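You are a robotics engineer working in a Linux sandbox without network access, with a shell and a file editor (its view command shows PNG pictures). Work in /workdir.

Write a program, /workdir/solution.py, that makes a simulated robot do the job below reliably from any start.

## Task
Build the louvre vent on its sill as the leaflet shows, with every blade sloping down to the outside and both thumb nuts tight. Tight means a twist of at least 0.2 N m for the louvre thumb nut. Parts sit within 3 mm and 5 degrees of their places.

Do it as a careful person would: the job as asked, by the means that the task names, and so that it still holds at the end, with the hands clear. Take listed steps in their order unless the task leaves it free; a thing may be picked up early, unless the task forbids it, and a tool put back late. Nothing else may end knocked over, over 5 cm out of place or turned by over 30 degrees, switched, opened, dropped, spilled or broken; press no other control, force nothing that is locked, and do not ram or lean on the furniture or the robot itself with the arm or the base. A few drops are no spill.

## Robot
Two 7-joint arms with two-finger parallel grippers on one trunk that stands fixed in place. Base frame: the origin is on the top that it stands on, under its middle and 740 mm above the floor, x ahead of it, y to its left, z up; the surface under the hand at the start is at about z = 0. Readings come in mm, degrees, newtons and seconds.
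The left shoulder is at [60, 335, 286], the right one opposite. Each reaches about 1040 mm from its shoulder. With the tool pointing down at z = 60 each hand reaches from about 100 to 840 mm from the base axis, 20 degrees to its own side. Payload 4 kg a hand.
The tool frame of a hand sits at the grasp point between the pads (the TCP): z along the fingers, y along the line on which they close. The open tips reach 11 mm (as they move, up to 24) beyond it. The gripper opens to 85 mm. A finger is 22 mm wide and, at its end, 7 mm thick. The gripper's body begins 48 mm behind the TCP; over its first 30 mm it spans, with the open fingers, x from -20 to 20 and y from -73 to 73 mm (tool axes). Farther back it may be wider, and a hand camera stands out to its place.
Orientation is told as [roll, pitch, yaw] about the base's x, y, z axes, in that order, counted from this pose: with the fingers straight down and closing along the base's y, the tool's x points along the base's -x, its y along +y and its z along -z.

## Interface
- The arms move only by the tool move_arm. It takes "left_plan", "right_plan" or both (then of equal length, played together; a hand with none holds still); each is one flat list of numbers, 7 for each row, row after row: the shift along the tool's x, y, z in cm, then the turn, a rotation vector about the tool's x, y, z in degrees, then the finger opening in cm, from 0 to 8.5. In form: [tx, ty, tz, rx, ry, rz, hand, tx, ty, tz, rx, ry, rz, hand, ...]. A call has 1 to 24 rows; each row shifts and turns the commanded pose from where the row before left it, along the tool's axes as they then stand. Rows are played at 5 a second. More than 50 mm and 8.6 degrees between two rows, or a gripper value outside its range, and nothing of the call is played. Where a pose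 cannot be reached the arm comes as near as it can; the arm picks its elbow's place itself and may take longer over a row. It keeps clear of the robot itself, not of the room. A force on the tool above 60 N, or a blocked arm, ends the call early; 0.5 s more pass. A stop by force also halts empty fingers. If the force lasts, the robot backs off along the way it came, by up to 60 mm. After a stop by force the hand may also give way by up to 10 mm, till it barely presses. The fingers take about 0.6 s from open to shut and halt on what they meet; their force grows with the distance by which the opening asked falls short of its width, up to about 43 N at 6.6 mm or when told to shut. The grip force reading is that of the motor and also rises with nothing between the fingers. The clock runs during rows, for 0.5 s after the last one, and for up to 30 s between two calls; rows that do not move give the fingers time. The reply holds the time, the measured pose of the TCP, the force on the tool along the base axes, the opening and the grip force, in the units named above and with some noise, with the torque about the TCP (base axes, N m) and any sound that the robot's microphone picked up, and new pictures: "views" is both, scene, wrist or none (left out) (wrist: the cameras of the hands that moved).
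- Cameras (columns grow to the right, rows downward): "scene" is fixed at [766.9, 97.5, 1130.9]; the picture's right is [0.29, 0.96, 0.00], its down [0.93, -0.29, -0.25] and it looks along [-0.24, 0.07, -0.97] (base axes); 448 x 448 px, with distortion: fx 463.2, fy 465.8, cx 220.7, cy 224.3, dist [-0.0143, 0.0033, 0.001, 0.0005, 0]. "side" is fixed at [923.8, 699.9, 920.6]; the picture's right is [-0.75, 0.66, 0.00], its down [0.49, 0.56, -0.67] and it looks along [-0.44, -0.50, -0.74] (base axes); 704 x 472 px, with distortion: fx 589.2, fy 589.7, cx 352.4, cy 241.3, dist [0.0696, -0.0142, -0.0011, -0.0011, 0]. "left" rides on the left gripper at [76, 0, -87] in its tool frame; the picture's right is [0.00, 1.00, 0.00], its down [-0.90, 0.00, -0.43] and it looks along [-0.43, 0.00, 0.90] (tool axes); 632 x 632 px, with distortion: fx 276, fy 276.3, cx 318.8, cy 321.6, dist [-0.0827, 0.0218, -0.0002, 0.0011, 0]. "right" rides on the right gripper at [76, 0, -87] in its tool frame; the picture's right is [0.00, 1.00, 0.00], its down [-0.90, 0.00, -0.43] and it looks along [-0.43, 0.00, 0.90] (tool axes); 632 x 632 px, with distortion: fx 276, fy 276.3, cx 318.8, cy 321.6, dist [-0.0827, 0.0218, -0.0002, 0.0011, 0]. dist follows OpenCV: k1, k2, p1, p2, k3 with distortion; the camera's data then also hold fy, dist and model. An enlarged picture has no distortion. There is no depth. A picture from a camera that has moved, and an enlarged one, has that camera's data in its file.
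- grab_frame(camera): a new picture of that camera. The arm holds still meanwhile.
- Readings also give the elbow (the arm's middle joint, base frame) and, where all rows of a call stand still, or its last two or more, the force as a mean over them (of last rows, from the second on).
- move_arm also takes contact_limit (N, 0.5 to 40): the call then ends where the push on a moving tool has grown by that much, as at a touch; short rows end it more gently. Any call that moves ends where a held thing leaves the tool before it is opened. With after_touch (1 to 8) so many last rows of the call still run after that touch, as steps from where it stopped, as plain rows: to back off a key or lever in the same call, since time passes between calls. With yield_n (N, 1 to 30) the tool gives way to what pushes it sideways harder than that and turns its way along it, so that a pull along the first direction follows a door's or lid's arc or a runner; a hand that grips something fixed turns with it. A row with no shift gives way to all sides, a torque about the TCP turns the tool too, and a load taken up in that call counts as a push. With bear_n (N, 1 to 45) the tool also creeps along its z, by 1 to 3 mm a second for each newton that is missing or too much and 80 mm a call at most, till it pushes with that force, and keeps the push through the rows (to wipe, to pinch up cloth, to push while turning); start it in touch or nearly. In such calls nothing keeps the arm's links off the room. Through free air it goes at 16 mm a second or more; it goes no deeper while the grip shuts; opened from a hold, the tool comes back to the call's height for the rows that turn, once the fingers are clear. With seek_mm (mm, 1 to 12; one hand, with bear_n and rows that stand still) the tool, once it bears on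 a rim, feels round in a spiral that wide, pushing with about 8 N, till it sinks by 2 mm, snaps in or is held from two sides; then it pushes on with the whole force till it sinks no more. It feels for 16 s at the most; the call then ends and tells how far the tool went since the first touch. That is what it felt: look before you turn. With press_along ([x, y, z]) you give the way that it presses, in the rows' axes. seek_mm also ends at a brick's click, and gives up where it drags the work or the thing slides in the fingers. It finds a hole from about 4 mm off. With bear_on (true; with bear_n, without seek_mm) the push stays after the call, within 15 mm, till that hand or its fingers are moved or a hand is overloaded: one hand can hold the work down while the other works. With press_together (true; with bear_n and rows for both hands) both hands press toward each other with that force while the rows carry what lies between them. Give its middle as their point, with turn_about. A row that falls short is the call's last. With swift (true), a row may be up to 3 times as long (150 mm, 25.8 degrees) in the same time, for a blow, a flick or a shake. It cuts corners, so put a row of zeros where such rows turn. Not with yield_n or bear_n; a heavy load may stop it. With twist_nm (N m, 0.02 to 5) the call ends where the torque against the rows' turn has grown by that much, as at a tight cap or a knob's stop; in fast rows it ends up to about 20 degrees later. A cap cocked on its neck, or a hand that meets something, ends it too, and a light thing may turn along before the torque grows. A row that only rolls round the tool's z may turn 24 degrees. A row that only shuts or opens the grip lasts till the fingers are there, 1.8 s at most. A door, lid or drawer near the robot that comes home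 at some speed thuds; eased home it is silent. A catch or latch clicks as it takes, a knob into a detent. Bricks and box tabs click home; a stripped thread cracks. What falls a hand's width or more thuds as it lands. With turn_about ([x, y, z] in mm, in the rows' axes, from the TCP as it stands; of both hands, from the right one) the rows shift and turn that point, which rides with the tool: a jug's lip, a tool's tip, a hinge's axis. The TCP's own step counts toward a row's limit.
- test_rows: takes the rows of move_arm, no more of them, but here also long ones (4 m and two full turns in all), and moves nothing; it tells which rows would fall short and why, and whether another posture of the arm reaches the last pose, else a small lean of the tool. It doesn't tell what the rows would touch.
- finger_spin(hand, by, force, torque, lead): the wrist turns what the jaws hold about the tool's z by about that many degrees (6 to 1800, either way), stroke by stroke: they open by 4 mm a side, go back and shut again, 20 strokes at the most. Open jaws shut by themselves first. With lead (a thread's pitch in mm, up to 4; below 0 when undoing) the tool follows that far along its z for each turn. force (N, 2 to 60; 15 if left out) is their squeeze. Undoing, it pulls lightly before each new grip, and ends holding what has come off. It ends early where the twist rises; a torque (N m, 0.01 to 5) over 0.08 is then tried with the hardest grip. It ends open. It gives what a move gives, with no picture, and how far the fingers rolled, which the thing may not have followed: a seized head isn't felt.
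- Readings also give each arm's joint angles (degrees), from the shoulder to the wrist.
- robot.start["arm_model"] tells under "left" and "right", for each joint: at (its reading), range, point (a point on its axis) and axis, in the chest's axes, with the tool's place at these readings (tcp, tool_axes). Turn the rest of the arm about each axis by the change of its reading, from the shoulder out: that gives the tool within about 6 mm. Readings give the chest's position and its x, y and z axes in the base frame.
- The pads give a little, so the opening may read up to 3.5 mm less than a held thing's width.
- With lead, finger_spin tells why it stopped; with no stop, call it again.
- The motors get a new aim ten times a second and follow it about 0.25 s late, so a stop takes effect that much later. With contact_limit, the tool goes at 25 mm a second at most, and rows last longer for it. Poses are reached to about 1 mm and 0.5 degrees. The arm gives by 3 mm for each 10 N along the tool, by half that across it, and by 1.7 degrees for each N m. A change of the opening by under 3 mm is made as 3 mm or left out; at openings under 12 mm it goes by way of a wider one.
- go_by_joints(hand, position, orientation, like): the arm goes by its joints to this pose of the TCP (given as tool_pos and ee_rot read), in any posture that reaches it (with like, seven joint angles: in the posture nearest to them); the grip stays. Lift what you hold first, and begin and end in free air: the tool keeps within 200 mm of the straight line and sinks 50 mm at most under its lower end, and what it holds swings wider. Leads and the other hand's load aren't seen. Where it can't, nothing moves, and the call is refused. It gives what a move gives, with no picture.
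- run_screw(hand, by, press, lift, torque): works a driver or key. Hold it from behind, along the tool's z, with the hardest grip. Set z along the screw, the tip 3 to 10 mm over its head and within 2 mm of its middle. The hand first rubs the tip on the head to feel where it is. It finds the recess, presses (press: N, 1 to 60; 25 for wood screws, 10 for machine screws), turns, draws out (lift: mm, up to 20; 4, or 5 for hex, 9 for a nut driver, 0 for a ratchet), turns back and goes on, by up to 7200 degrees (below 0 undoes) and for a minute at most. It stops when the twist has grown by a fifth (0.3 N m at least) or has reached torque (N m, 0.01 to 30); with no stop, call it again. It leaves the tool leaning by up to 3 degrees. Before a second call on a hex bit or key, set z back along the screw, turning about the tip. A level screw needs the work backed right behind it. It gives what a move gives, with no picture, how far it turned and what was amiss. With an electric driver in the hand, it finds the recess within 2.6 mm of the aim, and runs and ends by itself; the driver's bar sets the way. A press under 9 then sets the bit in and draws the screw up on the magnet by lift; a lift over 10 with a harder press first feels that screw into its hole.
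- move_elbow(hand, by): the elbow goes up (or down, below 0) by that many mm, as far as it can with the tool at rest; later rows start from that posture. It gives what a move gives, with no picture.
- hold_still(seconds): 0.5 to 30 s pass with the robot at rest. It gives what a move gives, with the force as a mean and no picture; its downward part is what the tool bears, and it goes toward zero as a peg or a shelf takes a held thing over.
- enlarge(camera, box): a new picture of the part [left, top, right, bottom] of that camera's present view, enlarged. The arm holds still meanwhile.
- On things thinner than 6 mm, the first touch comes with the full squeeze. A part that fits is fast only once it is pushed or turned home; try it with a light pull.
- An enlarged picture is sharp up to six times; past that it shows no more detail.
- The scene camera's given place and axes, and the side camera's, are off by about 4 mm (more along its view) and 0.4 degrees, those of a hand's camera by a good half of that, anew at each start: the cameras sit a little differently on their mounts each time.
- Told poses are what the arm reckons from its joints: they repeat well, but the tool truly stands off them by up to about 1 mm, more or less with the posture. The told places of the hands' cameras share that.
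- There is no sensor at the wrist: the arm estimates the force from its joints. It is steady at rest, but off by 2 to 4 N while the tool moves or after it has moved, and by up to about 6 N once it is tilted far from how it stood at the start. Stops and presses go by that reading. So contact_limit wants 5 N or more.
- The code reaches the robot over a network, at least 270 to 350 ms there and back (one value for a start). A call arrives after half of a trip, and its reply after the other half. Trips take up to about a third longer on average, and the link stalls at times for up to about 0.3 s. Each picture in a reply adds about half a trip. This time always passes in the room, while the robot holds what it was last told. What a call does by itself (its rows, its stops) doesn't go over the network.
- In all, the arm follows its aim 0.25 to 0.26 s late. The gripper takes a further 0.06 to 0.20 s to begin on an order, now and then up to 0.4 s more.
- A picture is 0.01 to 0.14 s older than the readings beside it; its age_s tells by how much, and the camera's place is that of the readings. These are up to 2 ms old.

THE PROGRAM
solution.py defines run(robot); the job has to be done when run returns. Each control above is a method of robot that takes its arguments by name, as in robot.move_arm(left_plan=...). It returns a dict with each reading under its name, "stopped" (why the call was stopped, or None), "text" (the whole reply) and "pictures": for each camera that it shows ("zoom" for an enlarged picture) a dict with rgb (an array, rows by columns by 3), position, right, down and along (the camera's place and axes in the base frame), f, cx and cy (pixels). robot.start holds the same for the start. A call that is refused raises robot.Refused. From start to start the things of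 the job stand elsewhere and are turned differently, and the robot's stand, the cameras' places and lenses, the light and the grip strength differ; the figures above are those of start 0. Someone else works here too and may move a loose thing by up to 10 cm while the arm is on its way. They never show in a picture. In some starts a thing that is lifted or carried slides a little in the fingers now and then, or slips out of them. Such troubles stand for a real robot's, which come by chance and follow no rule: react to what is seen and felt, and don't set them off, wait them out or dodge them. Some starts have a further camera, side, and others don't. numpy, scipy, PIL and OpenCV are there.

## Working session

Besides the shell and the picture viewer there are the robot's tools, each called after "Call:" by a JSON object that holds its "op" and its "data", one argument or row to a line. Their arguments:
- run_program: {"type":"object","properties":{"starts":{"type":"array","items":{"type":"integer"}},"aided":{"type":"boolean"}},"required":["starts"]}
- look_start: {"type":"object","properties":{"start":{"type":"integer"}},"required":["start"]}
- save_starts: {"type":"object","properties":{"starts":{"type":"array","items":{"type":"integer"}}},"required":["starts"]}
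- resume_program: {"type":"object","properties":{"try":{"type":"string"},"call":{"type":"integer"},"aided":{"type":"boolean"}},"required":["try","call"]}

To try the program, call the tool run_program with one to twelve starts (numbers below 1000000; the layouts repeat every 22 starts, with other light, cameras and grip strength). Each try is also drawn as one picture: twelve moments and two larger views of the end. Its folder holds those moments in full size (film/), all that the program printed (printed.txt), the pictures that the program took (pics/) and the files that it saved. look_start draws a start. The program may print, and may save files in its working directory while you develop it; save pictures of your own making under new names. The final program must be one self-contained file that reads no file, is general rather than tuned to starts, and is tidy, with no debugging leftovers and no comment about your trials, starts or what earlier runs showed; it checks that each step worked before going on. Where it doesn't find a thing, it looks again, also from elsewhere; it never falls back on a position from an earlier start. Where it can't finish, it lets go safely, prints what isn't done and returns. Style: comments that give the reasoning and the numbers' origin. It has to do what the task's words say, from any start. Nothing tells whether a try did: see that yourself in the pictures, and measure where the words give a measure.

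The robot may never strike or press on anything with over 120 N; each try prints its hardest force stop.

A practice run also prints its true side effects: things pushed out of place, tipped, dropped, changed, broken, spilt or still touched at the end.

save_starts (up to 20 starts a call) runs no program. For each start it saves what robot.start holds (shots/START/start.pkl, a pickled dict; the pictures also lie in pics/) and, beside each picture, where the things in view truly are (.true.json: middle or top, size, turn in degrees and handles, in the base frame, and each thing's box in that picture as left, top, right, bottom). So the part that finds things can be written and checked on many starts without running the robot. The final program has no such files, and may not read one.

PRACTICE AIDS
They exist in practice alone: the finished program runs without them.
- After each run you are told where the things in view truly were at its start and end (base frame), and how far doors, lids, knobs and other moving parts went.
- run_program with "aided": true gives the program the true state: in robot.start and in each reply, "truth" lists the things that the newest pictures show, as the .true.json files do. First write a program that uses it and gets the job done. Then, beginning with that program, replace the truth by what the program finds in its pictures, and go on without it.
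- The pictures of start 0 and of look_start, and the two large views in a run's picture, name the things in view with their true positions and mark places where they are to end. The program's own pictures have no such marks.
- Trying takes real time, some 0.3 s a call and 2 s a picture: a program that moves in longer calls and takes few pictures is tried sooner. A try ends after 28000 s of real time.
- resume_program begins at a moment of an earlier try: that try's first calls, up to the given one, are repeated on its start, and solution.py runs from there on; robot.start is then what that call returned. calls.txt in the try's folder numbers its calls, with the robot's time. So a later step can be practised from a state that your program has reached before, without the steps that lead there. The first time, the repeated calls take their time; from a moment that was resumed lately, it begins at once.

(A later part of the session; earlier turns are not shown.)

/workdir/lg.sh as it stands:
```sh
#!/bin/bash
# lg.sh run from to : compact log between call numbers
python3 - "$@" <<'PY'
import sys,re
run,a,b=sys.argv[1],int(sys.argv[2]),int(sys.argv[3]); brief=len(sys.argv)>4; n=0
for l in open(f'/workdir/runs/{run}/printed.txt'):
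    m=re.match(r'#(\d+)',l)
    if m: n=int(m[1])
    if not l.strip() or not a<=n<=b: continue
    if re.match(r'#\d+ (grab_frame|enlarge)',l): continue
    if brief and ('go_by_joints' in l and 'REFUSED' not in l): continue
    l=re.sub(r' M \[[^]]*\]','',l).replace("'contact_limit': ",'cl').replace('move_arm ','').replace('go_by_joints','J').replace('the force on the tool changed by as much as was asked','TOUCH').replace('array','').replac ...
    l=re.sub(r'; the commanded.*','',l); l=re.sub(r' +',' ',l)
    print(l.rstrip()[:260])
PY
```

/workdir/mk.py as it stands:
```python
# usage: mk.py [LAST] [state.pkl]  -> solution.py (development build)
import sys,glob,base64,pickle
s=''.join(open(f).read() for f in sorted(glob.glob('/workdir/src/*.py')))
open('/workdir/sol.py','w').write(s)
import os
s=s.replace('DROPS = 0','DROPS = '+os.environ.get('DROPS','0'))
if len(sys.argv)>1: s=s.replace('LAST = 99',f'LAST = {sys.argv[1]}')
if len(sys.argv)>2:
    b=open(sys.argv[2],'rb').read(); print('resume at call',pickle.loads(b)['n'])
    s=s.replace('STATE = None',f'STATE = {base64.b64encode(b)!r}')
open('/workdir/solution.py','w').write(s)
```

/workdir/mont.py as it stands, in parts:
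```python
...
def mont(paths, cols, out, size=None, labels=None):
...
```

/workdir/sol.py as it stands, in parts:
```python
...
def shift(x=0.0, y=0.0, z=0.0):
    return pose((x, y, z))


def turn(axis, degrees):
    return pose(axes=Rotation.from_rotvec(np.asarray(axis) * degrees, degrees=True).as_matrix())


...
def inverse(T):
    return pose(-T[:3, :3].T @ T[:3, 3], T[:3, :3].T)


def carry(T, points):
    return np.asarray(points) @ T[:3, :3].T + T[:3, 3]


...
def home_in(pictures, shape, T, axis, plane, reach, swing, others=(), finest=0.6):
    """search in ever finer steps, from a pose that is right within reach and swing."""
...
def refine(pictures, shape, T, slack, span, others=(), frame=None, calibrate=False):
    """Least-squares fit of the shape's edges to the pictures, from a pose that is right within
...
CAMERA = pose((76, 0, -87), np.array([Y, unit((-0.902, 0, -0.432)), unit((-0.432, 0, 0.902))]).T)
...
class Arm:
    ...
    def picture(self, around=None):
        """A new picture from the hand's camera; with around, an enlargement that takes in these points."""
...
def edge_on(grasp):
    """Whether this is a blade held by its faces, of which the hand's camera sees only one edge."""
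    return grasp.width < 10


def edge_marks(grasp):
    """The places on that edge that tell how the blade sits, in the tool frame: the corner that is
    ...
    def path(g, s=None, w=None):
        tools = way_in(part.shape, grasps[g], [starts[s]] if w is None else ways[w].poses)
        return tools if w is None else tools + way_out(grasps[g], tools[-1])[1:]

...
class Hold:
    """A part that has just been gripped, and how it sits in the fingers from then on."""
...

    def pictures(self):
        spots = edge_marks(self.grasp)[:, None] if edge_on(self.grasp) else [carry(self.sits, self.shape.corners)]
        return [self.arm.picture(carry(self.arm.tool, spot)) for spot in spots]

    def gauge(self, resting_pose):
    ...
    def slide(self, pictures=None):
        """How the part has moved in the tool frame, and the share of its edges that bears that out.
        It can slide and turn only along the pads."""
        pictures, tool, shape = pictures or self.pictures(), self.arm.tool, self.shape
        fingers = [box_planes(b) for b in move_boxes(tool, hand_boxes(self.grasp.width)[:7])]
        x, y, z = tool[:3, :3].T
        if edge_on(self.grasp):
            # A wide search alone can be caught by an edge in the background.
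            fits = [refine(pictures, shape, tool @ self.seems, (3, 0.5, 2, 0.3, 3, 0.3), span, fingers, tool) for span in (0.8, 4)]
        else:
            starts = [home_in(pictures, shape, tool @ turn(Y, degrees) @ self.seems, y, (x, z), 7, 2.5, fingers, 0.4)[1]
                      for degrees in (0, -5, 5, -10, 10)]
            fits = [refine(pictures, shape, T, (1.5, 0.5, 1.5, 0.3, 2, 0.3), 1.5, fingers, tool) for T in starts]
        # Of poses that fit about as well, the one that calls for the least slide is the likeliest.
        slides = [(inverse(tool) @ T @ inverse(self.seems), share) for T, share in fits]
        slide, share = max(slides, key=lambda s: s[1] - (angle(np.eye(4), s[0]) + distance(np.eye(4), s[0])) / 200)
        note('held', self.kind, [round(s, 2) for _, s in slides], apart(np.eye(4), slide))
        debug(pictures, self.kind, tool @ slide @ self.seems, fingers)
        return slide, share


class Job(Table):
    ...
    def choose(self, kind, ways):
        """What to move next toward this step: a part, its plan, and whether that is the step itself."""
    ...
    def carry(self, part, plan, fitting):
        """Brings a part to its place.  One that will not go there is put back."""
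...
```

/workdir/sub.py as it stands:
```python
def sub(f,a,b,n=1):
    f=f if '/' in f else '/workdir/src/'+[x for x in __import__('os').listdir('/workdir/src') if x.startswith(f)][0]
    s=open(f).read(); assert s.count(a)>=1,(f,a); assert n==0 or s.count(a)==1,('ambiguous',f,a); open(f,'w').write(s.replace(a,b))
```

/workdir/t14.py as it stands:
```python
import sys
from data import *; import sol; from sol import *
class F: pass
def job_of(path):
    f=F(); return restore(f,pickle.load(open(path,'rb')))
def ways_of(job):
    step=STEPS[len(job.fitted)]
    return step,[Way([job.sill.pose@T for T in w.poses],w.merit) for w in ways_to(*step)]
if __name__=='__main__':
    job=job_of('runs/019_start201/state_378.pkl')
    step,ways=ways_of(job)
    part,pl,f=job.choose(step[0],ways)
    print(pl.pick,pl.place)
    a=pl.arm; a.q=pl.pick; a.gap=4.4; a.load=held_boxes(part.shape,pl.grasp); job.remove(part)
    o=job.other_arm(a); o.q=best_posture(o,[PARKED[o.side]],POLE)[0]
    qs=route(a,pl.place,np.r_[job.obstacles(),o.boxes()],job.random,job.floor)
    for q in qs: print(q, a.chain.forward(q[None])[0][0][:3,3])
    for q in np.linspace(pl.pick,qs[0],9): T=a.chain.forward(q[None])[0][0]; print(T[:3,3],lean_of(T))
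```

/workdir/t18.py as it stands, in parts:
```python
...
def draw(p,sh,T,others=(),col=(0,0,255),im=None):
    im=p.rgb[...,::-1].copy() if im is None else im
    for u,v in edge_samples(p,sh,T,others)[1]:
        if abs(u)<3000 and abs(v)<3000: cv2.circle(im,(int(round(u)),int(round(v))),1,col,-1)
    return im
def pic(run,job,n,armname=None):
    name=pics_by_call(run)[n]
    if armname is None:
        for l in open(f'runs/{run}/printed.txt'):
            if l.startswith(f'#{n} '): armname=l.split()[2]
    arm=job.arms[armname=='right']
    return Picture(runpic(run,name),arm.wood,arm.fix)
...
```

```bash
cd /workdir; (nohup sh -c 'timeout 3000 python3 t41.py blade 0 60 > f_bl.txt 2>&1; timeout 1500 python3 t41.py nut 0 40 > f_nu.txt 2>&1;  timeout 900 python3 t41.py head 0 30 > f_he.txt 2>&1' >/dev/null 2>&1 &); ./lg.sh 027_start661 276 345 | cut -c1-230
```

```text
#276 860s right {} [213.7,55.3,35.3] [-0.1,0.3,-31.6] F [0.4,-0.9,-0.9] gap 40.0 43.2
#277 870s right {cl14} [214.0,55.1,268.9] [0.0,0.3,-31.6] F [0.8,1.6,-0.4] gap 40.0 44.2
#278 872s J right {'dq': 2} [260.2,-46.9,267.5] [0.0,-0.1,-45.0] F [0.3,0.4,-0.9] gap 40.0 43.2
 frame 0.76 [-0.9 -0.52 0.16 0.06 0.02 0.05]
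 held grey holder [0.43,0.46,0.69,0.41,0.7] [ 5.93 0.02 9.51 -0.31 11.5 0.27]
#281 876s right {cl14} [262.1,-48.6,252.5] [-0.5,-11.2,-44.4] F [-3.7,1.2,10.4] gap 40.0 43.8
#282 877s right {cl8} [263.0,-49.7,251.9] [-0.4,-11.4,-44.5] F [-0.7,1.4,-0.3] gap 40.0 43.5 stopped in row 5 (right hand): TOUCH
#283 885s right {'bear_n': 10,'seek_mm': 3} [263.9,-55.4,194.1] [-1.4,-12.4,-44.8] F [0.0,-0.6,0.0] gap 40.0 43.4 stopped in row 2 (right hand): it sank and bears again,or is held from two sides
#284 889s right {cl8} [264.2,-54.7,217.9] [-0.3,-11.3,-44.6] F [0.3,-0.3,-2.3] gap 40.0 43.4
#285 891s right {cl20} [264.2,-55.3,193.9] [-0.6,-11.4,-44.6] F [0.1,-2.0,8.2] gap 40.0 43.7
#286 893s right {cl8} [264.6,-54.9,193.7] [-0.8,-11.4,-44.5] F [0.9,0.0,0.9] gap 40.0 43.3 stopped in row 4 (right hand): TOUCH
#287 910s right {'bear_n': 10,'seek_mm': 3} [267.5,-58.7,191.4] [-0.9,-11.4,-46.0] F [-0.2,0.8,8.2] gap 40.0 43.6
#288 912s right {cl8} [267.5,-58.7,191.8] [-0.8,-11.0,-44.7] F [-0.2,1.0,1.8] gap 40.0 43.2 stopped in row 4 (right hand): TOUCH
#289 929s right {'bear_n': 10,'seek_mm': 3} [268.3,-56.0,191.8] [-0.7,-11.5,-44.5] F [0.0,-2.7,6.4] gap 40.0 43.4
#290 930s right {cl8} [268.6,-55.8,191.9] [-0.9,-11.5,-44.6] F [-1.2,-1.7,2.3] gap 40.0 43.5 stopped in row 4 (right hand): TOUCH
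#291 948s right {'bear_n': 10,'seek_mm': 3} [272.0,-57.5,192.0] [-0.1,-10.9,-44.8] F [-0.1,2.1,6.4] gap 40.0 43.5
#292 950s right {cl8} [271.5,-58.0,192.2] [-0.3,-10.9,-44.7] F [-0.4,0.8,2.8] gap 40.0 43.5 stopped in row 4 (right hand): TOUCH
grey holder: it does not go on
#293 953s right {cl14} [262.7,-51.8,247.2] [-0.6,-12.1,-44.7] F [0.2,0.8,-2.3] gap 40.0 42.8
#294 954s right {cl14} [259.5,-48.2,267.7] [-0.1,-0.4,-45.2] F [0.7,0.3,-2.1] gap 40.0 44.0
#295 956s J right {'dq': 2} [259.8,-46.7,267.8] [0.2,-0.1,-45.1] F [-0.5,0.1,-1.4] gap 40.0 43.3
 frame 0.76 [-0.69 -0.71 0.31 0.1 0.02 0.12]
 held grey holder [0.68,0.73,0.69,0.41,0.67] [ 2.85 0.69 12.19 -0.06 7.12 -0.24]
#298 959s right {cl14} [260.4,-48.1,251.7] [0.0,-7.0,-45.1] F [-1.5,0.2,2.6] gap 40.0 42.6
#299 961s right {cl8} [260.3,-48.1,251.7] [0.1,-7.0,-45.1] F [-0.4,1.0,-1.0] gap 40.0 43.5 stopped in row 4 (right hand): TOUCH
#300 969s right {'bear_n': 10,'seek_mm': 3} [257.5,-44.2,193.8] [-0.1,-5.9,-45.2] F [-0.2,2.1,-0.8] gap 40.0 43.0 stopped in row 2 (right hand): it sank and bears again,or is held from two sides
#301 973s right {cl8} [257.3,-43.9,217.8] [0.0,-7.0,-45.1] F [-2.6,0.3,-1.2] gap 40.0 43.6
#302 975s right {cl20} [257.9,-44.4,194.6] [0.0,-6.6,-45.1] F [-0.9,0.3,3.7] gap 40.0 43.0
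#303 977s right {cl8} [257.6,-44.4,193.6] [0.0,-6.7,-45.1] F [-0.2,0.4,-0.3] gap 40.0 43.8 stopped in row 4 (right hand): TOUCH
#304 994s right {'bear_n': 10,'seek_mm': 3} [256.9,-44.7,193.5] [0.4,-7.2,-45.9] F [3.3,1.1,5.6] gap 40.0 43.4
#305 996s right {cl8} [256.2,-45.2,193.7] [0.4,-7.1,-45.2] F [1.9,0.5,-2.1] gap 40.0 43.9 stopped in row 4 (right hand): TOUCH
#306 1013s right {'bear_n': 10,'seek_mm': 3} [257.3,-45.3,193.5] [0.2,-6.6,-45.9] F [-2.9,3.4,5.4] gap 40.0 43.6
#307 1015s right {cl8} [257.3,-46.2,193.6] [0.0,-6.7,-44.7] F [-3.0,1.2,0.6] gap 40.0 43.9 stopped in row 3 (right hand): TOUCH
#308 1032s right {'bear_n': 10,'seek_mm': 3} [255.1,-43.1,193.4] [0.2,-8.1,-45.3] F [4.8,-6.6,8.5] gap 40.0 42.8
#309 1034s right {cl8} [256.0,-44.4,193.7] [0.1,-8.1,-45.1] F [-0.2,-1.4,1.3] gap 40.0 43.0 stopped in row 4 (right hand): TOUCH
grey holder: it does not go on
#310 1037s right {cl14} [259.9,-47.0,249.8] [-0.1,-7.0,-44.9] F [-1.0,1.8,-0.7] gap 40.0 43.0
#311 1039s right {cl14} [259.3,-45.9,267.3] [0.1,0.2,-44.9] F [-0.3,0.8,-1.2] gap 40.0 43.8
#312 1041s J right {'dq': 0} [213.6,57.9,267.5] [-0.2,-0.1,-32.0] F [0.8,0.2,-0.9] gap 40.0 43.2
 held grey holder [0.43,0.48,0.62,0.37,0.59] [ 4.15 0.48 10.52 0.07 11.48 -0.03]
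#315 1051s right {cl14} [215.1,54.3,71.0] [0.3,-11.5,-31.9] F [-0.5,1.2,-1.8] gap 40.0 43.3
#316 1054s right {cl8} [215.3,55.3,56.0] [0.3,-11.4,-31.9] F [1.2,1.2,1.0] gap 40.0 43.1 stopped in row 13 (right hand): TOUCH
grey holder: it meets something on its way down
#317 1056s right {cl14} [215.2,54.4,72.3] [-0.1,-11.6,-31.8] F [-0.2,0.2,-2.2] gap 40.0 43.6
#318 1065s right {cl14} [213.9,57.2,268.1] [-0.5,-0.1,-31.7] F [0.3,1.4,-0.1] gap 40.0 43.7
#319 1066s J right {'dq': 2} [213.6,57.4,267.7] [-0.1,0.2,-31.7] F [-0.5,1.0,0.0] gap 40.0 42.8
 held grey holder [0.51,0.41,0.52,0.4,0.59] [ 5.87 0.02 10.78 -0.01 14.17 -0.03]
#322 1076s right {cl14} [216.9,53.8,72.0] [0.1,-14.1,-32.0] F [-0.9,0.2,-3.3] gap 40.0 42.9
#323 1080s right {cl8} [216.0,54.5,55.9] [0.1,-14.0,-31.9] F [-0.9,-0.4,-0.9] gap 40.0 43.3 stopped in row 15 (right hand): TOUCH
grey holder: it meets something on its way down
#324 1081s right {cl8} [216.1,54.7,55.9] [0.1,-14.0,-32.0] F [-0.9,-0.3,-0.5] gap 40.0 43.6 stopped in row 1 (right hand): TOUCH
#325 1083s right {} [216.2,53.7,55.8] [0.1,-14.0,-32.0] F [-0.7,0.4,-1.2] gap 56.2 0.0
#326 1084s right {cl14} [216.2,53.7,55.8] [0.1,-14.0,-32.0] F [-0.7,0.4,-1.2] gap 56.2 0.0
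#327 1086s right {cl14} [216.5,53.0,72.4] [-0.1,-14.7,-31.9] F [-0.4,-0.5,-0.9] gap 56.2 0.3
#328 1094s right {cl14} [212.8,57.6,267.6] [0.0,-0.2,-31.6] F [0.3,-0.4,-0.7] gap 56.2 0.0
setback: the grey holder did not get to its place
=== fitted 9 at call 328
#329 1098s J right {'dq': 2} [219.0,-10.0,293.4] [0.1,7.9,-90.1] F [0.7,-0.9,-0.3] gap 56.2 0.1
#331 1107s J right {'dq': 2} [284.3,3.7,288.0] [14.1,-16.4,89.2] F [0.5,-0.4,-0.6] gap 56.2 0.0
#333 1112s J right {'dq': 2} [286.4,52.9,291.8] [0.2,-20.1,179.9] F [0.7,-2.5,0.8] gap 56.2 0.0
#335 1119s J right {'dq': 4} [251.7,8.3,296.5] [-7.8,12.8,-90.0] F [0.5,0.1,-0.8] gap 56.2 0.0
#336 1125s J right {'dq': 1} [218.6,-56.8,277.7] [24.2,-6.1,0.2] F [-0.7,1.4,-1.9] gap 56.2 0.0
 hunt grey holder [(0.58,[230.0,47.0,20.0]),(0.19,[36.0,14.0,20.0]),(0.36,[226.0,48.0,16.0]),(0.17,[32.0,2.0,16.0]),(0.37,[227.0,48.0,16.0]),(0.22,[36.0,15.0,16.0]),(0.42,[230.0,46.0,20.0]),(0.24,[38.0,38.0,20.0]),(0.43,[230.0,47.
#338 1144s J right {'dq': 9} [229.3,-15.5,283.0] [0.2,8.2,-89.8] F [-0.4,0.1,0.3] gap 56.2 0.1
#340 1154s J right {'dq': 1} [295.5,-2.3,278.2] [14.1,-16.2,89.0] F [1.0,-0.8,-1.3] gap 56.2 0.1
#342 1159s J right {'dq': 1} [297.4,47.2,281.6] [0.1,-20.0,179.9] F [1.3,0.2,-1.4] gap 56.2 0.0
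#344 1164s J right {'dq': 1} [185.8,91.7,283.8] [0.2,8.1,135.0] F [-0.1,-0.8,-2.3] gap 56.2 0.0
 identify grey holder [0.5,0.13,0.14,0.24,0.3,0.37,0.06] 0.75 [230.04 46.39 20. ] [-0.85 0.53 0. ] [0. 0. 1.]
=== fitted 9 at call 345
 PLAN ('grey holder',1,3) grey holder True right 0.84 lean 15.0 15.0 [230.04 46.39 20. ]
```

```bash
cd /workdir; ls runs/027_start661/fit_2[78]* runs/027_start661/fit_29* runs/027_start661/fit_31* runs/027_start661/fit_25* ; cat pv.py; python3 pv.py 027_start661 3 500 279 280 f280_0 f297_0 f314_0 f321_0
```

```text
runs/027_start661/fit_253_0_blade.jpg
runs/027_start661/fit_253_1_blade.jpg
runs/027_start661/fit_256_0_blade.jpg
runs/027_start661/fit_256_1_blade.jpg
runs/027_start661/fit_259_0_blade.jpg
runs/027_start661/fit_259_1_blade.jpg
runs/027_start661/fit_280_0_holder.jpg
runs/027_start661/fit_297_0_holder.jpg
runs/027_start661/fit_314_0_holder.jpg
# pv.py RUN cols size call[:x0,y0,x1,y1] ... -> v/a.png
import sys,os,re,cv2,numpy as np
run,cols,size=sys.argv[1],int(sys.argv[2]),int(sys.argv[3])
calls=[int(m[1]) for l in open(f'runs/{run}/printed.txt') if (m:=re.match(r'#(\d+) (grab_frame|enlarge)',l))]
names=sorted((f for f in os.listdir(f'runs/{run}/pics') if f.endswith('.png') and not f.startswith('000')),key=lambda n:int(n.split('_')[0]))
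by=dict(zip(calls,names)); ims=[]
if os.path.exists('v/a.png'): os.remove('v/a.png')
for a in sys.argv[4:]:
    n,*c=a.split(':')
    if n[0]=='f':
        import glob; im=cv2.imread(sorted(glob.glob(f'runs/{run}/fit_{n[1:]}*'))[0])
    else: im=cv2.imread(f'runs/{run}/pics/{by[int(n)]}')
    if c: x0,y0,x1,y1=map(int,c[0].split(',')); im=im[y0:y1,x0:x1]
    im=cv2.resize(im,(size,size),interpolation=cv2.INTER_AREA if im.shape[0]>size else cv2.INTER_CUBIC)
    cv2.putText(im,a,(4,16),0,0.5,(0,255,255),1); ims.append(im)
while len(ims)%cols: ims.append(np.zeros_like(ims[0]))
cv2.imwrite('v/a.png',np.vstack([np.hstack(ims[k:k+cols]) for k in range(0,len(ims),cols)]))
```

View /workdir/v/a.png

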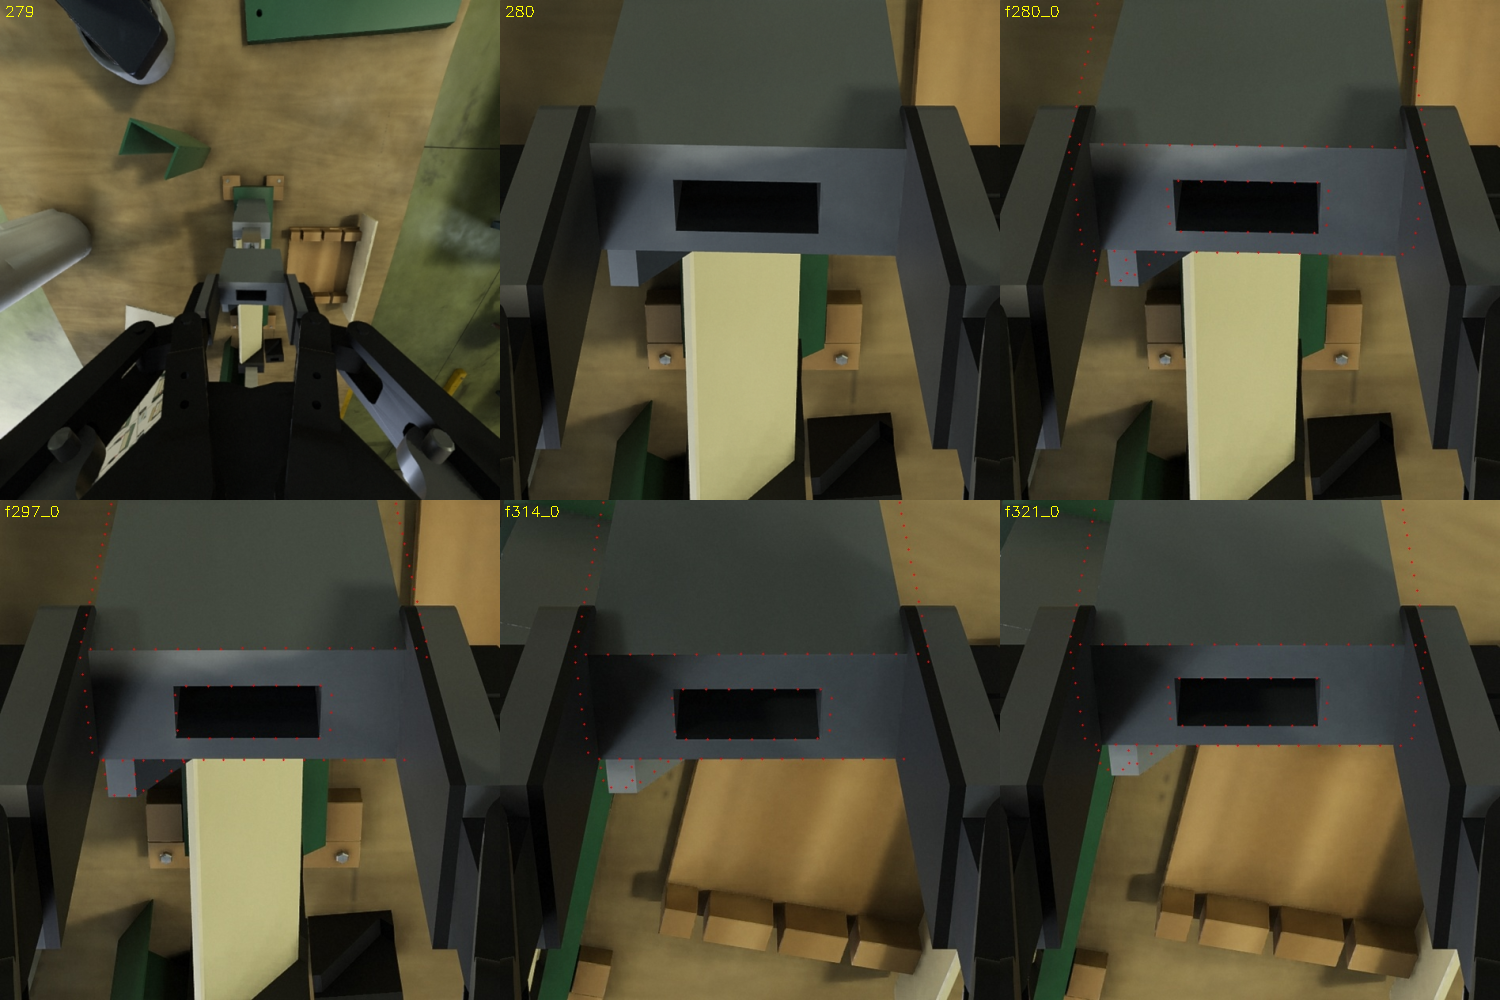

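```bash
cd /workdir; cat t18.py | head -50; grep -n "^def \|^class " src/c_vision.py; sed -n '/^def match/,/^def detect(/p' src/c_vision.py; sed -n '/^def refine/,$p' src/c_vision.py
```

```text
from t14 import *
from mont import mont
import os,re
def pics_by_call(run):
    """my call number -> picture name"""
    calls=[int(m[1]) for l in open(f'runs/{run}/printed.txt') if (m:=re.match(r'#(\d+) (grab_frame|enlarge)',l))]
    names=sorted((f[:-4] for f in os.listdir(f'runs/{run}/pics') if f.endswith('.png') and not f.startswith('000')),key=lambda n:int(n.split('_')[0]))
    assert len(calls)==len(names),(len(calls),len(names))
    return dict(zip(calls,names))
def draw(p,sh,T,others=(),col=(0,0,255),im=None):
    im=p.rgb[...,::-1].copy() if im is None else im
    for u,v in edge_samples(p,sh,T,others)[1]:
        if abs(u)<3000 and abs(v)<3000: cv2.circle(im,(int(round(u)),int(round(v))),1,col,-1)
    return im
def pic(run,job,n,armname=None):
    name=pics_by_call(run)[n]
    if armname is None:
        for l in open(f'runs/{run}/printed.txt'):
            if l.startswith(f'#{n} '): armname=l.split()[2]
    arm=job.arms[armname=='right']
    return Picture(runpic(run,name),arm.wood,arm.fix)
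if __name__=='__main__':
    run='021_start254'; job=job_of(f'runs/{run}/state_384.pkl')
    b=[t for t in job.loose if t.kind=='blade'][0]
    ims=[]
    for n in (387,389):
        p=pic(run,job,n); 
        s,T=home_in([p],b.shape,b.pose,Z,(X,Y),4,2); print(s,apart(b.pose,T))
        print([round(float(x),2) for x in match(p,b.shape,b.pose,np.outer(np.arange(-6,7),b.pose[:3,0]),0.5)])
        ims.append(draw(p,b.shape,b.pose))
    mont(ims,2,'v/n1.jpg',700)
8:class Picture:
133:def edge_samples(picture, shape, T, others=(), most=None):
153:def match(picture, shape, T, shifts, tolerance, others=()):
188:def search(pictures, shape, T, axis, turns, plane, reach, step, others=()):
203:def home_in(pictures, shape, T, axis, plane, reach, swing, others=(), finest=0.6):
219:def proposals(pictures, shape, rest, middle, reach, count):
260:def in_sight(picture, shape, T, others=()):
266:def best_views(pictures, shape, T, others=(), most=3):
274:def in_the_way(things, shape, T, pictures):
284:def detect(pictures, kind, middle, reach, count, rest=np.eye(4), things=()):
308:class Clues:
373:def straight_edges(clues, middle, reach, longest, count):
395:def patches(clues, middle, reach, count):
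409:def detect_askew(pictures, kind, middle, reach, things, random):
468:def can_rest(shape, T, things):
476:def find_leaflet(pictures):
509:def overlap(kind_a, A, kind_b, B):
514:def edges_across(picture, uv, normals, span, width):
530:def refine(pictures, shape, T, slack, span, others=(), frame=None, calibrate=False):
def match(picture, shape, T, shifts, tolerance, others=()):
    """How well the shape fits the picture, 0 to 1, for each of these shifts (n, 3) of its pose.

    Edges count most; its colour has to fill the outline and to end there.  What is hidden or
    outside the picture counts as a poor match, so that a clear view wins over a doubtful one."""
    points, uv, normals, outline, weights = edge_samples(picture, shape, T, others, 160)
    if len(points) < 12:
        return np.zeros(len(shifts))
    scale = picture.scale(points.mean(0))
    maps, step = picture.evidence(tolerance * scale)

    def shifted(points, uv):
        rates = np.stack([picture.project(points + e) - uv for e in np.eye(3)], 1)
        return (uv[:, None] + shifts @ rates).astype(np.float32)

    def mean(values, uv, weights, unknown):
        seen = picture.sample(picture.free, uv, False)
        return weights @ np.where(seen, values, unknown) / max(weights.sum(), 1e-9)

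    at = shifted(points, uv)
    bins = np.round(np.arctan2(normals[:, 1], normals[:, 0]) * BINS / np.pi).astype(int) % BINS
    cell = np.clip(np.rint(at / step).astype(np.int32), 0, np.array(maps.shape[:0:-1]) - 1)
    edges = mean(maps[bins[:, None], cell[..., 1], cell[..., 0]] / 255, at, weights, 0.3)
    body = carry(T, shape.inside)
    body = body[~blocked(body, picture.eye, others)]
    fill = beyond = 0.5
    if len(body):
        within = shifted(body, picture.project(body))
        fill = mean(picture.paint(shape.colour, within), within, np.ones(len(body)), 0.4)
    if outline.any():
        past = at[outline] + (normals[outline] * (2 + 2 * tolerance * scale))[:, None].astype(np.float32)
        beyond = mean(picture.paint(shape.colour, past), past, np.ones(len(past)), 0.5)
    return edges * (0.35 + 0.65 * fill) * (1 - 0.3 * beyond)


def search(pictures, shape, T, axis, turns, plane, reach, step, others=()):
    """The best match among turns about an axis through the shape's middle and shifts of up to
    reach along the two directions of a plane.  Gives the score and the pose."""
    steps = np.arange(-round(reach / step), round(reach / step) + 1) * step
    shifts = np.array(list(itertools.product(steps, steps))) @ np.array(plane)
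    middle = pose(carry(T, shape.middle))
    best = (-1.0, T)
    for degrees in turns:
        turned = middle @ turn(axis, degrees) @ inverse(middle) @ T
        scores = np.mean([match(p, shape, turned, shifts, 0.7 * step, others) for p in pictures], 0)
        if scores.max() > best[0]:
            best = (float(scores.max()), pose(shifts[scores.argmax()]) @ turned)
    return best


def home_in(pictures, shape, T, axis, plane, reach, swing, others=(), finest=0.6):
    """search in ever finer steps, from a pose that is right within reach and swing."""
    middle = carry(T, shape.middle)
    finest = max(finest, 0.7 / max(p.scale(middle) for p in pictures))
    arm = np.linalg.norm(np.cross(carry(T, shape.corners) - middle, axis), axis=1).max()
    step = max(reach / 6, finest)
    while True:
        degrees = np.degrees(1.6 * step / arm)
        n = int(np.ceil(swing / degrees))
        turns = np.arange(-n, n + 1) * swing / max(n, 1)
        score, T = search(pictures, shape, T, axis, turns, plane, reach, step, others)
        if step <= finest:
            return score, T
        reach, swing, step = 1.5 * step, min(swing, 1.2 * degrees), max(step / 2.5, finest)


def proposals(pictures, shape, rest, middle, reach, count):
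    """Poses on the table, within reach of middle, where the shape's colour fills its outline.

    The pictures are laid out on level planes, where moving the shape only shifts its points."""
    cell = 4.0 if shape.radius < 100 else 7.0
    pad = int(shape.radius / cell) + 6
    n = int(reach / cell)
    steps = np.arange(-n - pad, n + pad + 1) * cell
    grid = np.stack(np.meshgrid(middle[0] + steps, middle[1] + steps, indexing='ij'), -1)
    rest = pose(-carry(rest, shape.middle) * [1, 1, 0]) @ rest
    inside, corners = carry(rest, shape.inside), carry(rest, shape.corners)
    (x0, y0, _), (x1, y1, top) = corners.min(0) - 9, corners.max(0) + [9, 9, 0]
    around = [(x, y, top) for s in np.linspace(0, 1, 5) for x, y in (
        (x0 + s * (x1 - x0), y0), (x0 + s * (x1 - x0), y1), (x0, y0 + s * (y1 - y0)), (x1, y0 + s * (y1 - y0)))]
    around, against = (carry(rest, shape.stripes[1]), 1.0) if shape.stripes else (around, 0.7)
    points = np.r_[inside, around]
    weights = np.r_[np.full(len(inside), 1 / len(inside)), np.full(len(around), -against / len(around))]
    rise = max(8.0, top / 8)
    levels = np.round(points[:, 2] / rise).astype(int)
    planes = {}
    for level in set(levels):
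        at = np.dstack([grid, np.full(grid.shape[:2], level * rise)])
        total, views = 0.02, 0.1
        for picture in pictures:
            uv = picture.project(at)
            # Steep views count most: in them things hide least of each other.
            seen = picture.sample(picture.free, uv, False) * unit(picture.eye - at)[..., 2] ** 4
            total, views = total + seen * picture.paint(shape.colour, uv), views + seen
        planes[level] = cv2.blur((total / views).astype(np.float32), (2, 2))
    yaws = np.arange(0, 360, 30 if shape.radius < 40 else 15 if shape.radius < 100 else 6)
    scores = np.zeros((len(yaws), 2 * n + 1, 2 * n + 1), np.float32)
    for score, yaw in zip(scores, yaws):
        cells = np.round(carry(turn(Z, yaw), points)[:, :2] / cell).astype(int).clip(-pad, pad) + pad
        for (i, j), level, weight in zip(cells, levels, weights):
            score += np.float32(weight) * planes[level][i:i + 2 * n + 1, j:j + 2 * n + 1]
    best = scores.max(0)
    peaks = np.argwhere((best >= ndimage.maximum_filter(best, 7)) & (best > 0.06))
    peaks = sorted(peaks, key=lambda p: -best[tuple(p)])[:count]
    return [shift(*grid[i + pad, j + pad]) @ turn(Z, yaws[scores[:, i, j].argmax()]) @ rest for i, j in peaks]


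def in_sight(picture, shape, T, others=()):
    """The share of the shape that the picture would show."""
    body = carry(T, shape.inside)
    return np.mean(picture.shows(body) & ~blocked(body, picture.eye, others))


def best_views(pictures, shape, T, others=(), most=3):
    """The pictures that show most of the shape, largest and from above."""
    middle = carry(T, shape.middle)
    worth = [in_sight(p, shape, T, others) ** 2 * np.sqrt(min(p.scale(middle), 2)) * unit(p.eye - middle)[2]
             for p in pictures]
    return [pictures[k] for k in np.argsort(worth)[::-1][:most] if worth[k] > max(0.5 * max(worth), 0.1)]


def in_the_way(things, shape, T, pictures):
    """The solids of those things that may hide some of the shape in these pictures."""
    middle, solids = carry(T, shape.middle), []
    rays = np.concatenate([np.linspace(middle, middle + 400 * unit(p.eye - middle), 30) for p in pictures])
    for thing in things:
        if point_gaps(rays, thing.boxes()).min() < shape.radius + 15:
            solids += thing.solids()
    return solids


def detect(pictures, kind, middle, reach, count, rest=np.eye(4), things=()):
def refine(pictures, shape, T, slack, span, others=(), frame=None, calibrate=False):
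    """Least-squares fit of the shape's edges to the pictures, from a pose that is right within
    span mm.  slack: how far the pose may be off (0: not at all) along and about the axes of frame,
    else its own through its middle.  With calibrate, the camera's seat on the hand is fitted too.

    Gives the pose and the share of the visible edges that was found on it."""
    first, pivot = T, pose(shape.middle) if frame is None else inverse(T) @ frame
    prior = np.r_[np.maximum(slack, 1e-4), CAMERA_SLACK if calibrate else np.full(6, 1e-4)]
    share = 0.0
    for blur in span * 0.5 ** np.arange(1, max(2.5, np.log2(span / 0.12))):
        lines = []
        for picture in pictures:
            points, uv, normals, _, worth = edge_samples(picture, shape, T, others)
            keep = picture.shows(points) if len(points) else []
            if np.sum(keep) < 5:
                continue
            points, uv, normals, worth = points[keep], uv[keep], normals[keep], worth[keep]
            scale = picture.scale(points.mean(0))
            sigma = max(blur * scale, 0.5)
            offsets, strengths = edges_across(picture, uv, normals, 3 * sigma, min(0.4 * shape.length.mean() * scale, 8))
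            # How each point's place across its edge changes with the pose and with the camera's seat.
            pull = np.stack([((picture.project(points + 0.1 * e) - uv) * normals).sum(1) for e in np.eye(3)], 1) * 10
            rates = [sign * np.c_[pull @ F[:3, :3], np.radians(np.cross(points - F[:3, 3], pull)) @ F[:3, :3]]
                     for sign, F in ((1, T @ pivot), (-1, picture.frame))]
            # A picture's errors are not independent: it counts as 35 points at the most.
            worth *= min(len(points), 35) / worth.sum()
            lines.append((np.hstack(rates), offsets, strengths, np.full(len(points), sigma), worth))
        if not lines:
            return T, 0.0
        rates, offsets, strengths, sigma, worth = (np.concatenate(a) for a in zip(*lines))
        fix = inverse(pictures[0].told) @ pictures[0].frame
        gone = np.r_[apart(first @ pivot, T @ pivot), apart(np.eye(4), fix) * calibrate]
        change = np.zeros(12)
        for _ in range(6):
            near = strengths * np.exp(-0.5 * ((offsets - (rates @ change)[:, None]) / sigma[:, None]) ** 2)
            total = near.sum(1)
            weights = worth * total / (total + 0.15) / sigma ** 2
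            change = np.linalg.solve((rates.T * weights) @ rates + np.diag(prior ** -2.0),
                                     (rates.T * weights) @ ((near * offsets).sum(1) / (total + 1e-9)) - gone / prior ** 2)
        share = float(worth @ (total > 0.1) / worth.sum())
        T = T @ pivot @ twist(change[:6]) @ inverse(pivot)
        if calibrate:
            for picture in pictures:
                picture.set_fix(fix @ twist(change[6:]))
    return T, share
```

```bash
cd /workdir; grep -h "^    held" runs/0{26,27}*/printed.txt | python3 -c "
import sys,re,numpy as np
for l in sys.stdin:
    m=re.findall(r'\[(.*?)\]',l)
    s=[float(x) for x in re.findall(r'-?\d+\.?\d*',m[0].replace('np.float64',''))]; v=np.array([float(x) for x in m[1].split()])
    if np.abs(v[[0,2]]).max()>2.5 or abs(v[4])>3 or max(s)<0.7: print(l.strip()[:150])
" | grep -v blade | head -70; grep -h "^    held" runs/0{26,27}*/printed.txt | grep -v blade | wc -l
```

```text
held grey holder [0.98, 0.98, 0.98, 0.96, 0.98] [ 0.93  0.03  0.27 -0.08  3.63  0.08]
held black holder [1.0, 1.0, 1.0, 1.0, 0.74] [ 1.77 -0.03  2.67 -0.11 -2.6   0.1 ]
held grey holder [0.94, 0.94, 0.92, 0.94, 0.98] [-1.69  0.17 -0.15 -0.05  7.95  0.05]
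held grey holder [0.43, 0.46, 0.69, 0.41, 0.7] [ 5.93  0.02  9.51 -0.31 11.5   0.27]
held grey holder [0.68, 0.73, 0.69, 0.41, 0.67] [ 2.85  0.69 12.19 -0.06  7.12 -0.24]
held grey holder [0.43, 0.48, 0.62, 0.37, 0.59] [ 4.15  0.48 10.52  0.07 11.48 -0.03]
held grey holder [0.51, 0.41, 0.52, 0.4, 0.59] [ 5.87  0.02 10.78 -0.01 14.17 -0.03]
held black holder [1.0, 0.7, 1.0, 0.76, 1.0] [-11.22   1.02   5.16   0.17  10.46  -0.09]
held channel [0.99, 0.99, 0.99, 0.98, 0.75] [ 0.55 -0.16  6.36 -0.15 -0.58 -0.07]
224
```

```bash
cd /workdir; grep -h "^    held" runs/0{26,27}*/printed.txt | python3 -c "
import sys,re,numpy as np,collections
d=collections.defaultdict(list)
for l in sys.stdin:
    m=re.findall(r'\[(.*?)\]',l)
    s=[float(x) for x in re.findall(r'-?\d+\.?\d*',m[0].replace('np.float64',''))]
    d[l.split('[')[0].strip()].append(max(s))
for k,v in d.items(): print(k,len(v),np.sort(v)[:14],np.median(v))
"; cat f_bl.txt | sed 's/np.float64//g' | cut -c1-170
```

```text
held grey holder 75 [0.59 0.62 0.7  0.73 0.9  0.93 0.93 0.94 0.95 0.95 0.95 0.95 0.96 0.96] 0.98
held black holder 73 [0.89 0.93 0.94 0.94 0.95 0.96 0.96 0.96 0.96 0.96 0.97 0.97 0.97 0.97] 0.99
held blade 342 [0.8  0.83 0.83 0.84 0.86 0.89 0.91 0.92 0.94 0.94 0.94 0.94 0.95 0.95] 1.0
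held channel 33 [0.83 0.84 0.86 0.86 0.88 0.89 0.9  0.94 0.95 0.95 0.96 0.98 0.98 0.98] 0.98
held head 15 [0.94 0.94 0.94 0.95 0.96 0.96 0.96 0.97 0.97 0.97 0.97 0.98 0.98 0.98] 0.97
held nut 28 [0.96 0.98 0.99 0.99 1.   1.   1.   1.   1.   1.   1.   1.   1.   1.  ] 1.0
0 026_start460 8 OK  [571. 211.   2.] [-0. -1. -0.] off? [('blade', (0.4), 45)] 0
1 027_start672 8 OK  [599.  46.   2.] [-0. -1. -0.] tbl [('blade', (0.12), 45)] 0
2 026_start460 5 OK  [510. 220.   2.] [-0. -1. -0.] off? [('blade', (0.4), 45)] 0
```

```bash
cd /workdir; python3 - <<'E'
from sub import sub
sub('g_', '''    def pictures(self):
        spots = edge_marks(self.grasp)[:, None] if edge_on(self.grasp) else [carry(self.sits, self.shape.corners)]
        return [self.arm.picture(carry(self.arm.tool, spot)) for spot in spots]
''', '''    def pictures(self, margin=0):
        spots = edge_marks(self.grasp)[:, None] if edge_on(self.grasp) else [carry(self.sits, self.shape.corners)]
        spots = [np.r_[spot, spot + margin * (X + Z), spot - margin * X] for spot in spots]
        return [self.arm.picture(carry(self.arm.tool, spot)) for spot in spots]
''')
sub('g_', '''        x, y, z = tool[:3, :3].T
        if edge_on(self.grasp):
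''', '''        x, y, z = tool[:3, :3].T

        def fits_from(slides):
            starts = [home_in(pictures, shape, tool @ T @ self.seems, y, (x, z), 7, 2.5, fingers, 0.4)[1] for T in slides]
            return [refine(pictures, shape, T, (1.5, 0.5, 1.5, 0.3, 2, 0.3), 1.5, fingers, tool) for T in starts]

        if edge_on(self.grasp):
''')
sub('g_', '''            starts = [home_in(pictures, shape, tool @ turn(Y, degrees) @ self.seems, y, (x, z), 7, 2.5, fingers, 0.4)[1]
                      for degrees in (0, -5, 5, -10, 10)]
            fits = [refine(pictures, shape, T, (1.5, 0.5, 1.5, 0.3, 2, 0.3), 1.5, fingers, tool) for T in starts]
''', '''            fits = fits_from(turn(Y, degrees) for degrees in range(-10, 11, 5))
            if max(share for _, share in fits) < 0.85:
                # It may have slid as far as the pads reach.
                pictures = self.pictures(20)
                fits = fits_from(shift(across, 0, out) @ turn(Y, degrees)
                                 for across, out, degrees in itertools.product((-12, 0, 12), (0, 12, 24), range(-20, 21, 5)))
''')
E
python3 mk.py; cat > t42.py <<'E'
from t18 import *
import time
run='027_start661'; job=job_of(f'runs/{run}/state_272.pkl' if os.path.exists(f'runs/{run}/state_272.pkl') else sorted(f for f in __import__('glob').glob(f'runs/{run}/state_2*.pkl') if int(f[-7:-4])<276)[-1])
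step,ways=ways_of(job); part,plan,fit=job.choose(step[0],ways)
sol.debug=lambda *a,**k:None
ims=[]
for n in (280,297,314,321):
    p=pic(run,job,n,plan.arm.name)
    arm=plan.arm; arm.tool=p.told@inverse(CAMERA)
    arm.picture=lambda around=None: p
    h=Hold(arm,part,plan.grasp); t=time.time(); s,share=h.slide(); print(share,time.time()-t)
    ims.append(draw(p,part.shape,arm.tool@s@h.seems))
mont(ims,2,'v/n1.jpg',600)
E
python3 t42.py 2>&1 | sed 's/np.float64//g' | cut -c1-700
```

```text
    held grey holder [0.37, 0.33, 0.32, 0.46, 0.5, 0.44, 0.45, 0.37, 0.38, 0.36, 0.39, 0.5, 0.89, 1.0, 1.0, 1.0, 1.0, 0.75, 0.32, 0.38, 0.78, 0.99, 1.0, 1.0, 1.0, 1.0, 0.69, 0.41, 0.41, 0.4, 0.47, 0.65, 0.69, 0.7, 0.68, 0.65, 0.4, 0.4, 0.7, 1.0, 1.0, 1.0, 1.0, 1.0, 0.66, 0.39, 0.43, 0.69, 1.0, 1.0, 1.0, 1.0, 1.0, 0.75, 0.41, 0.4, 0.33, 0.47, 0.67, 0.69, 0.7, 0.68, 0.64, 0.42, 0.41, 0.65, 0.78, 0.92, 0.66, 0.66, 0.66, 0.63, 0.38, 0.4, 0.66, 0.94, 0.92, 0.51, 0.52, 0.54, 0.55] [-2.06  0.28 19.82 -0.65  5.65  0.39]
1.0 3.305499315261841
    held grey holder [0.38, 0.43, 0.45, 0.51, 0.44, 0.47, 0.42, 0.47, 0.42, 0.38, 0.39, 0.58, 0.93, 0.93, 0.93, 0.93, 0.93, 0.78, 0.39, 0.48, 0.58, 0.93, 0.93, 0.93, 0.93, 0.93, 0.79, 0.4, 0.38, 0.38, 0.74, 0.68, 0.67, 0.67, 0.64, 0.66, 0.4, 0.36, 0.53, 0.93, 0.93, 0.93, 0.93, 0.93, 0.59, 0.32, 0.33, 0.62, 0.93, 0.93, 0.93, 0.93, 0.93, 0.62, 0.39, 0.38, 0.41, 0.75, 0.69, 0.64, 0.63, 0.65, 0.66, 0.4, 0.44, 0.42, 0.88, 0.92, 0.72, 0.66, 0.66, 0.67, 0.4, 0.44, 0.64, 0.34, 0.57, 0.91, 0.57, 0.51, 0.5] [-2.51 -0.   19.14  0.14  4.14  0.03]
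0.9259974841235292 3.9475204944610596
    held grey holder [0.3, 0.35, 0.36, 0.34, 0.34, 0.5, 0.49, 0.42, 0.38, 0.41, 0.37, 0.43, 0.91, 0.91, 0.91, 0.91, 0.91, 0.89, 0.39, 0.35, 0.57, 0.9, 0.91, 0.91, 0.91, 0.9, 0.77, 0.33, 0.32, 0.42, 0.41, 0.41, 0.62, 0.58, 0.57, 0.57, 0.39, 0.44, 0.87, 0.9, 0.91, 0.91, 0.9, 0.9, 0.9, 0.41, 0.35, 0.6, 0.9, 0.91, 0.91, 0.91, 0.91, 0.9, 0.26, 0.37, 0.38, 0.42, 0.43, 0.59, 0.56, 0.61, 0.56, 0.36, 0.43, 0.51, 0.83, 0.65, 0.59, 0.59, 0.59, 0.58, 0.34, 0.4, 0.55, 0.34, 0.49, 0.51, 0.48, 0.47, 0.5] [-2.6  -0.04 19.1   0.1   6.56 -0.01]
0.9079101229557012 3.546142101287842
    held grey holder [0.29, 0.32, 0.42, 0.42, 0.35, 0.5, 0.48, 0.42, 0.35, 0.28, 0.37, 0.36, 0.37, 0.87, 0.9, 0.9, 0.9, 0.9, 0.32, 0.36, 0.34, 0.91, 0.9, 0.9, 0.9, 0.9, 0.9, 0.38, 0.37, 0.37, 0.4, 0.45, 0.52, 0.59, 0.55, 0.54, 0.4, 0.4, 0.36, 0.9, 0.91, 0.9, 0.9, 0.9, 0.9, 0.37, 0.39, 0.6, 0.89, 0.9, 0.9, 0.9, 0.9, 0.9, 0.38, 0.37, 0.39, 0.29, 0.51, 0.57, 0.56, 0.57, 0.57, 0.41, 0.35, 0.41, 0.71, 0.57, 0.64, 0.89, 0.62, 0.6, 0.38, 0.36, 0.36, 0.58, 0.88, 0.46, 0.52, 0.45, 0.48] [-2.22 -0.01 21.42  0.06  9.06  0.02]
0.911964185377922 3.4784891605377197
```

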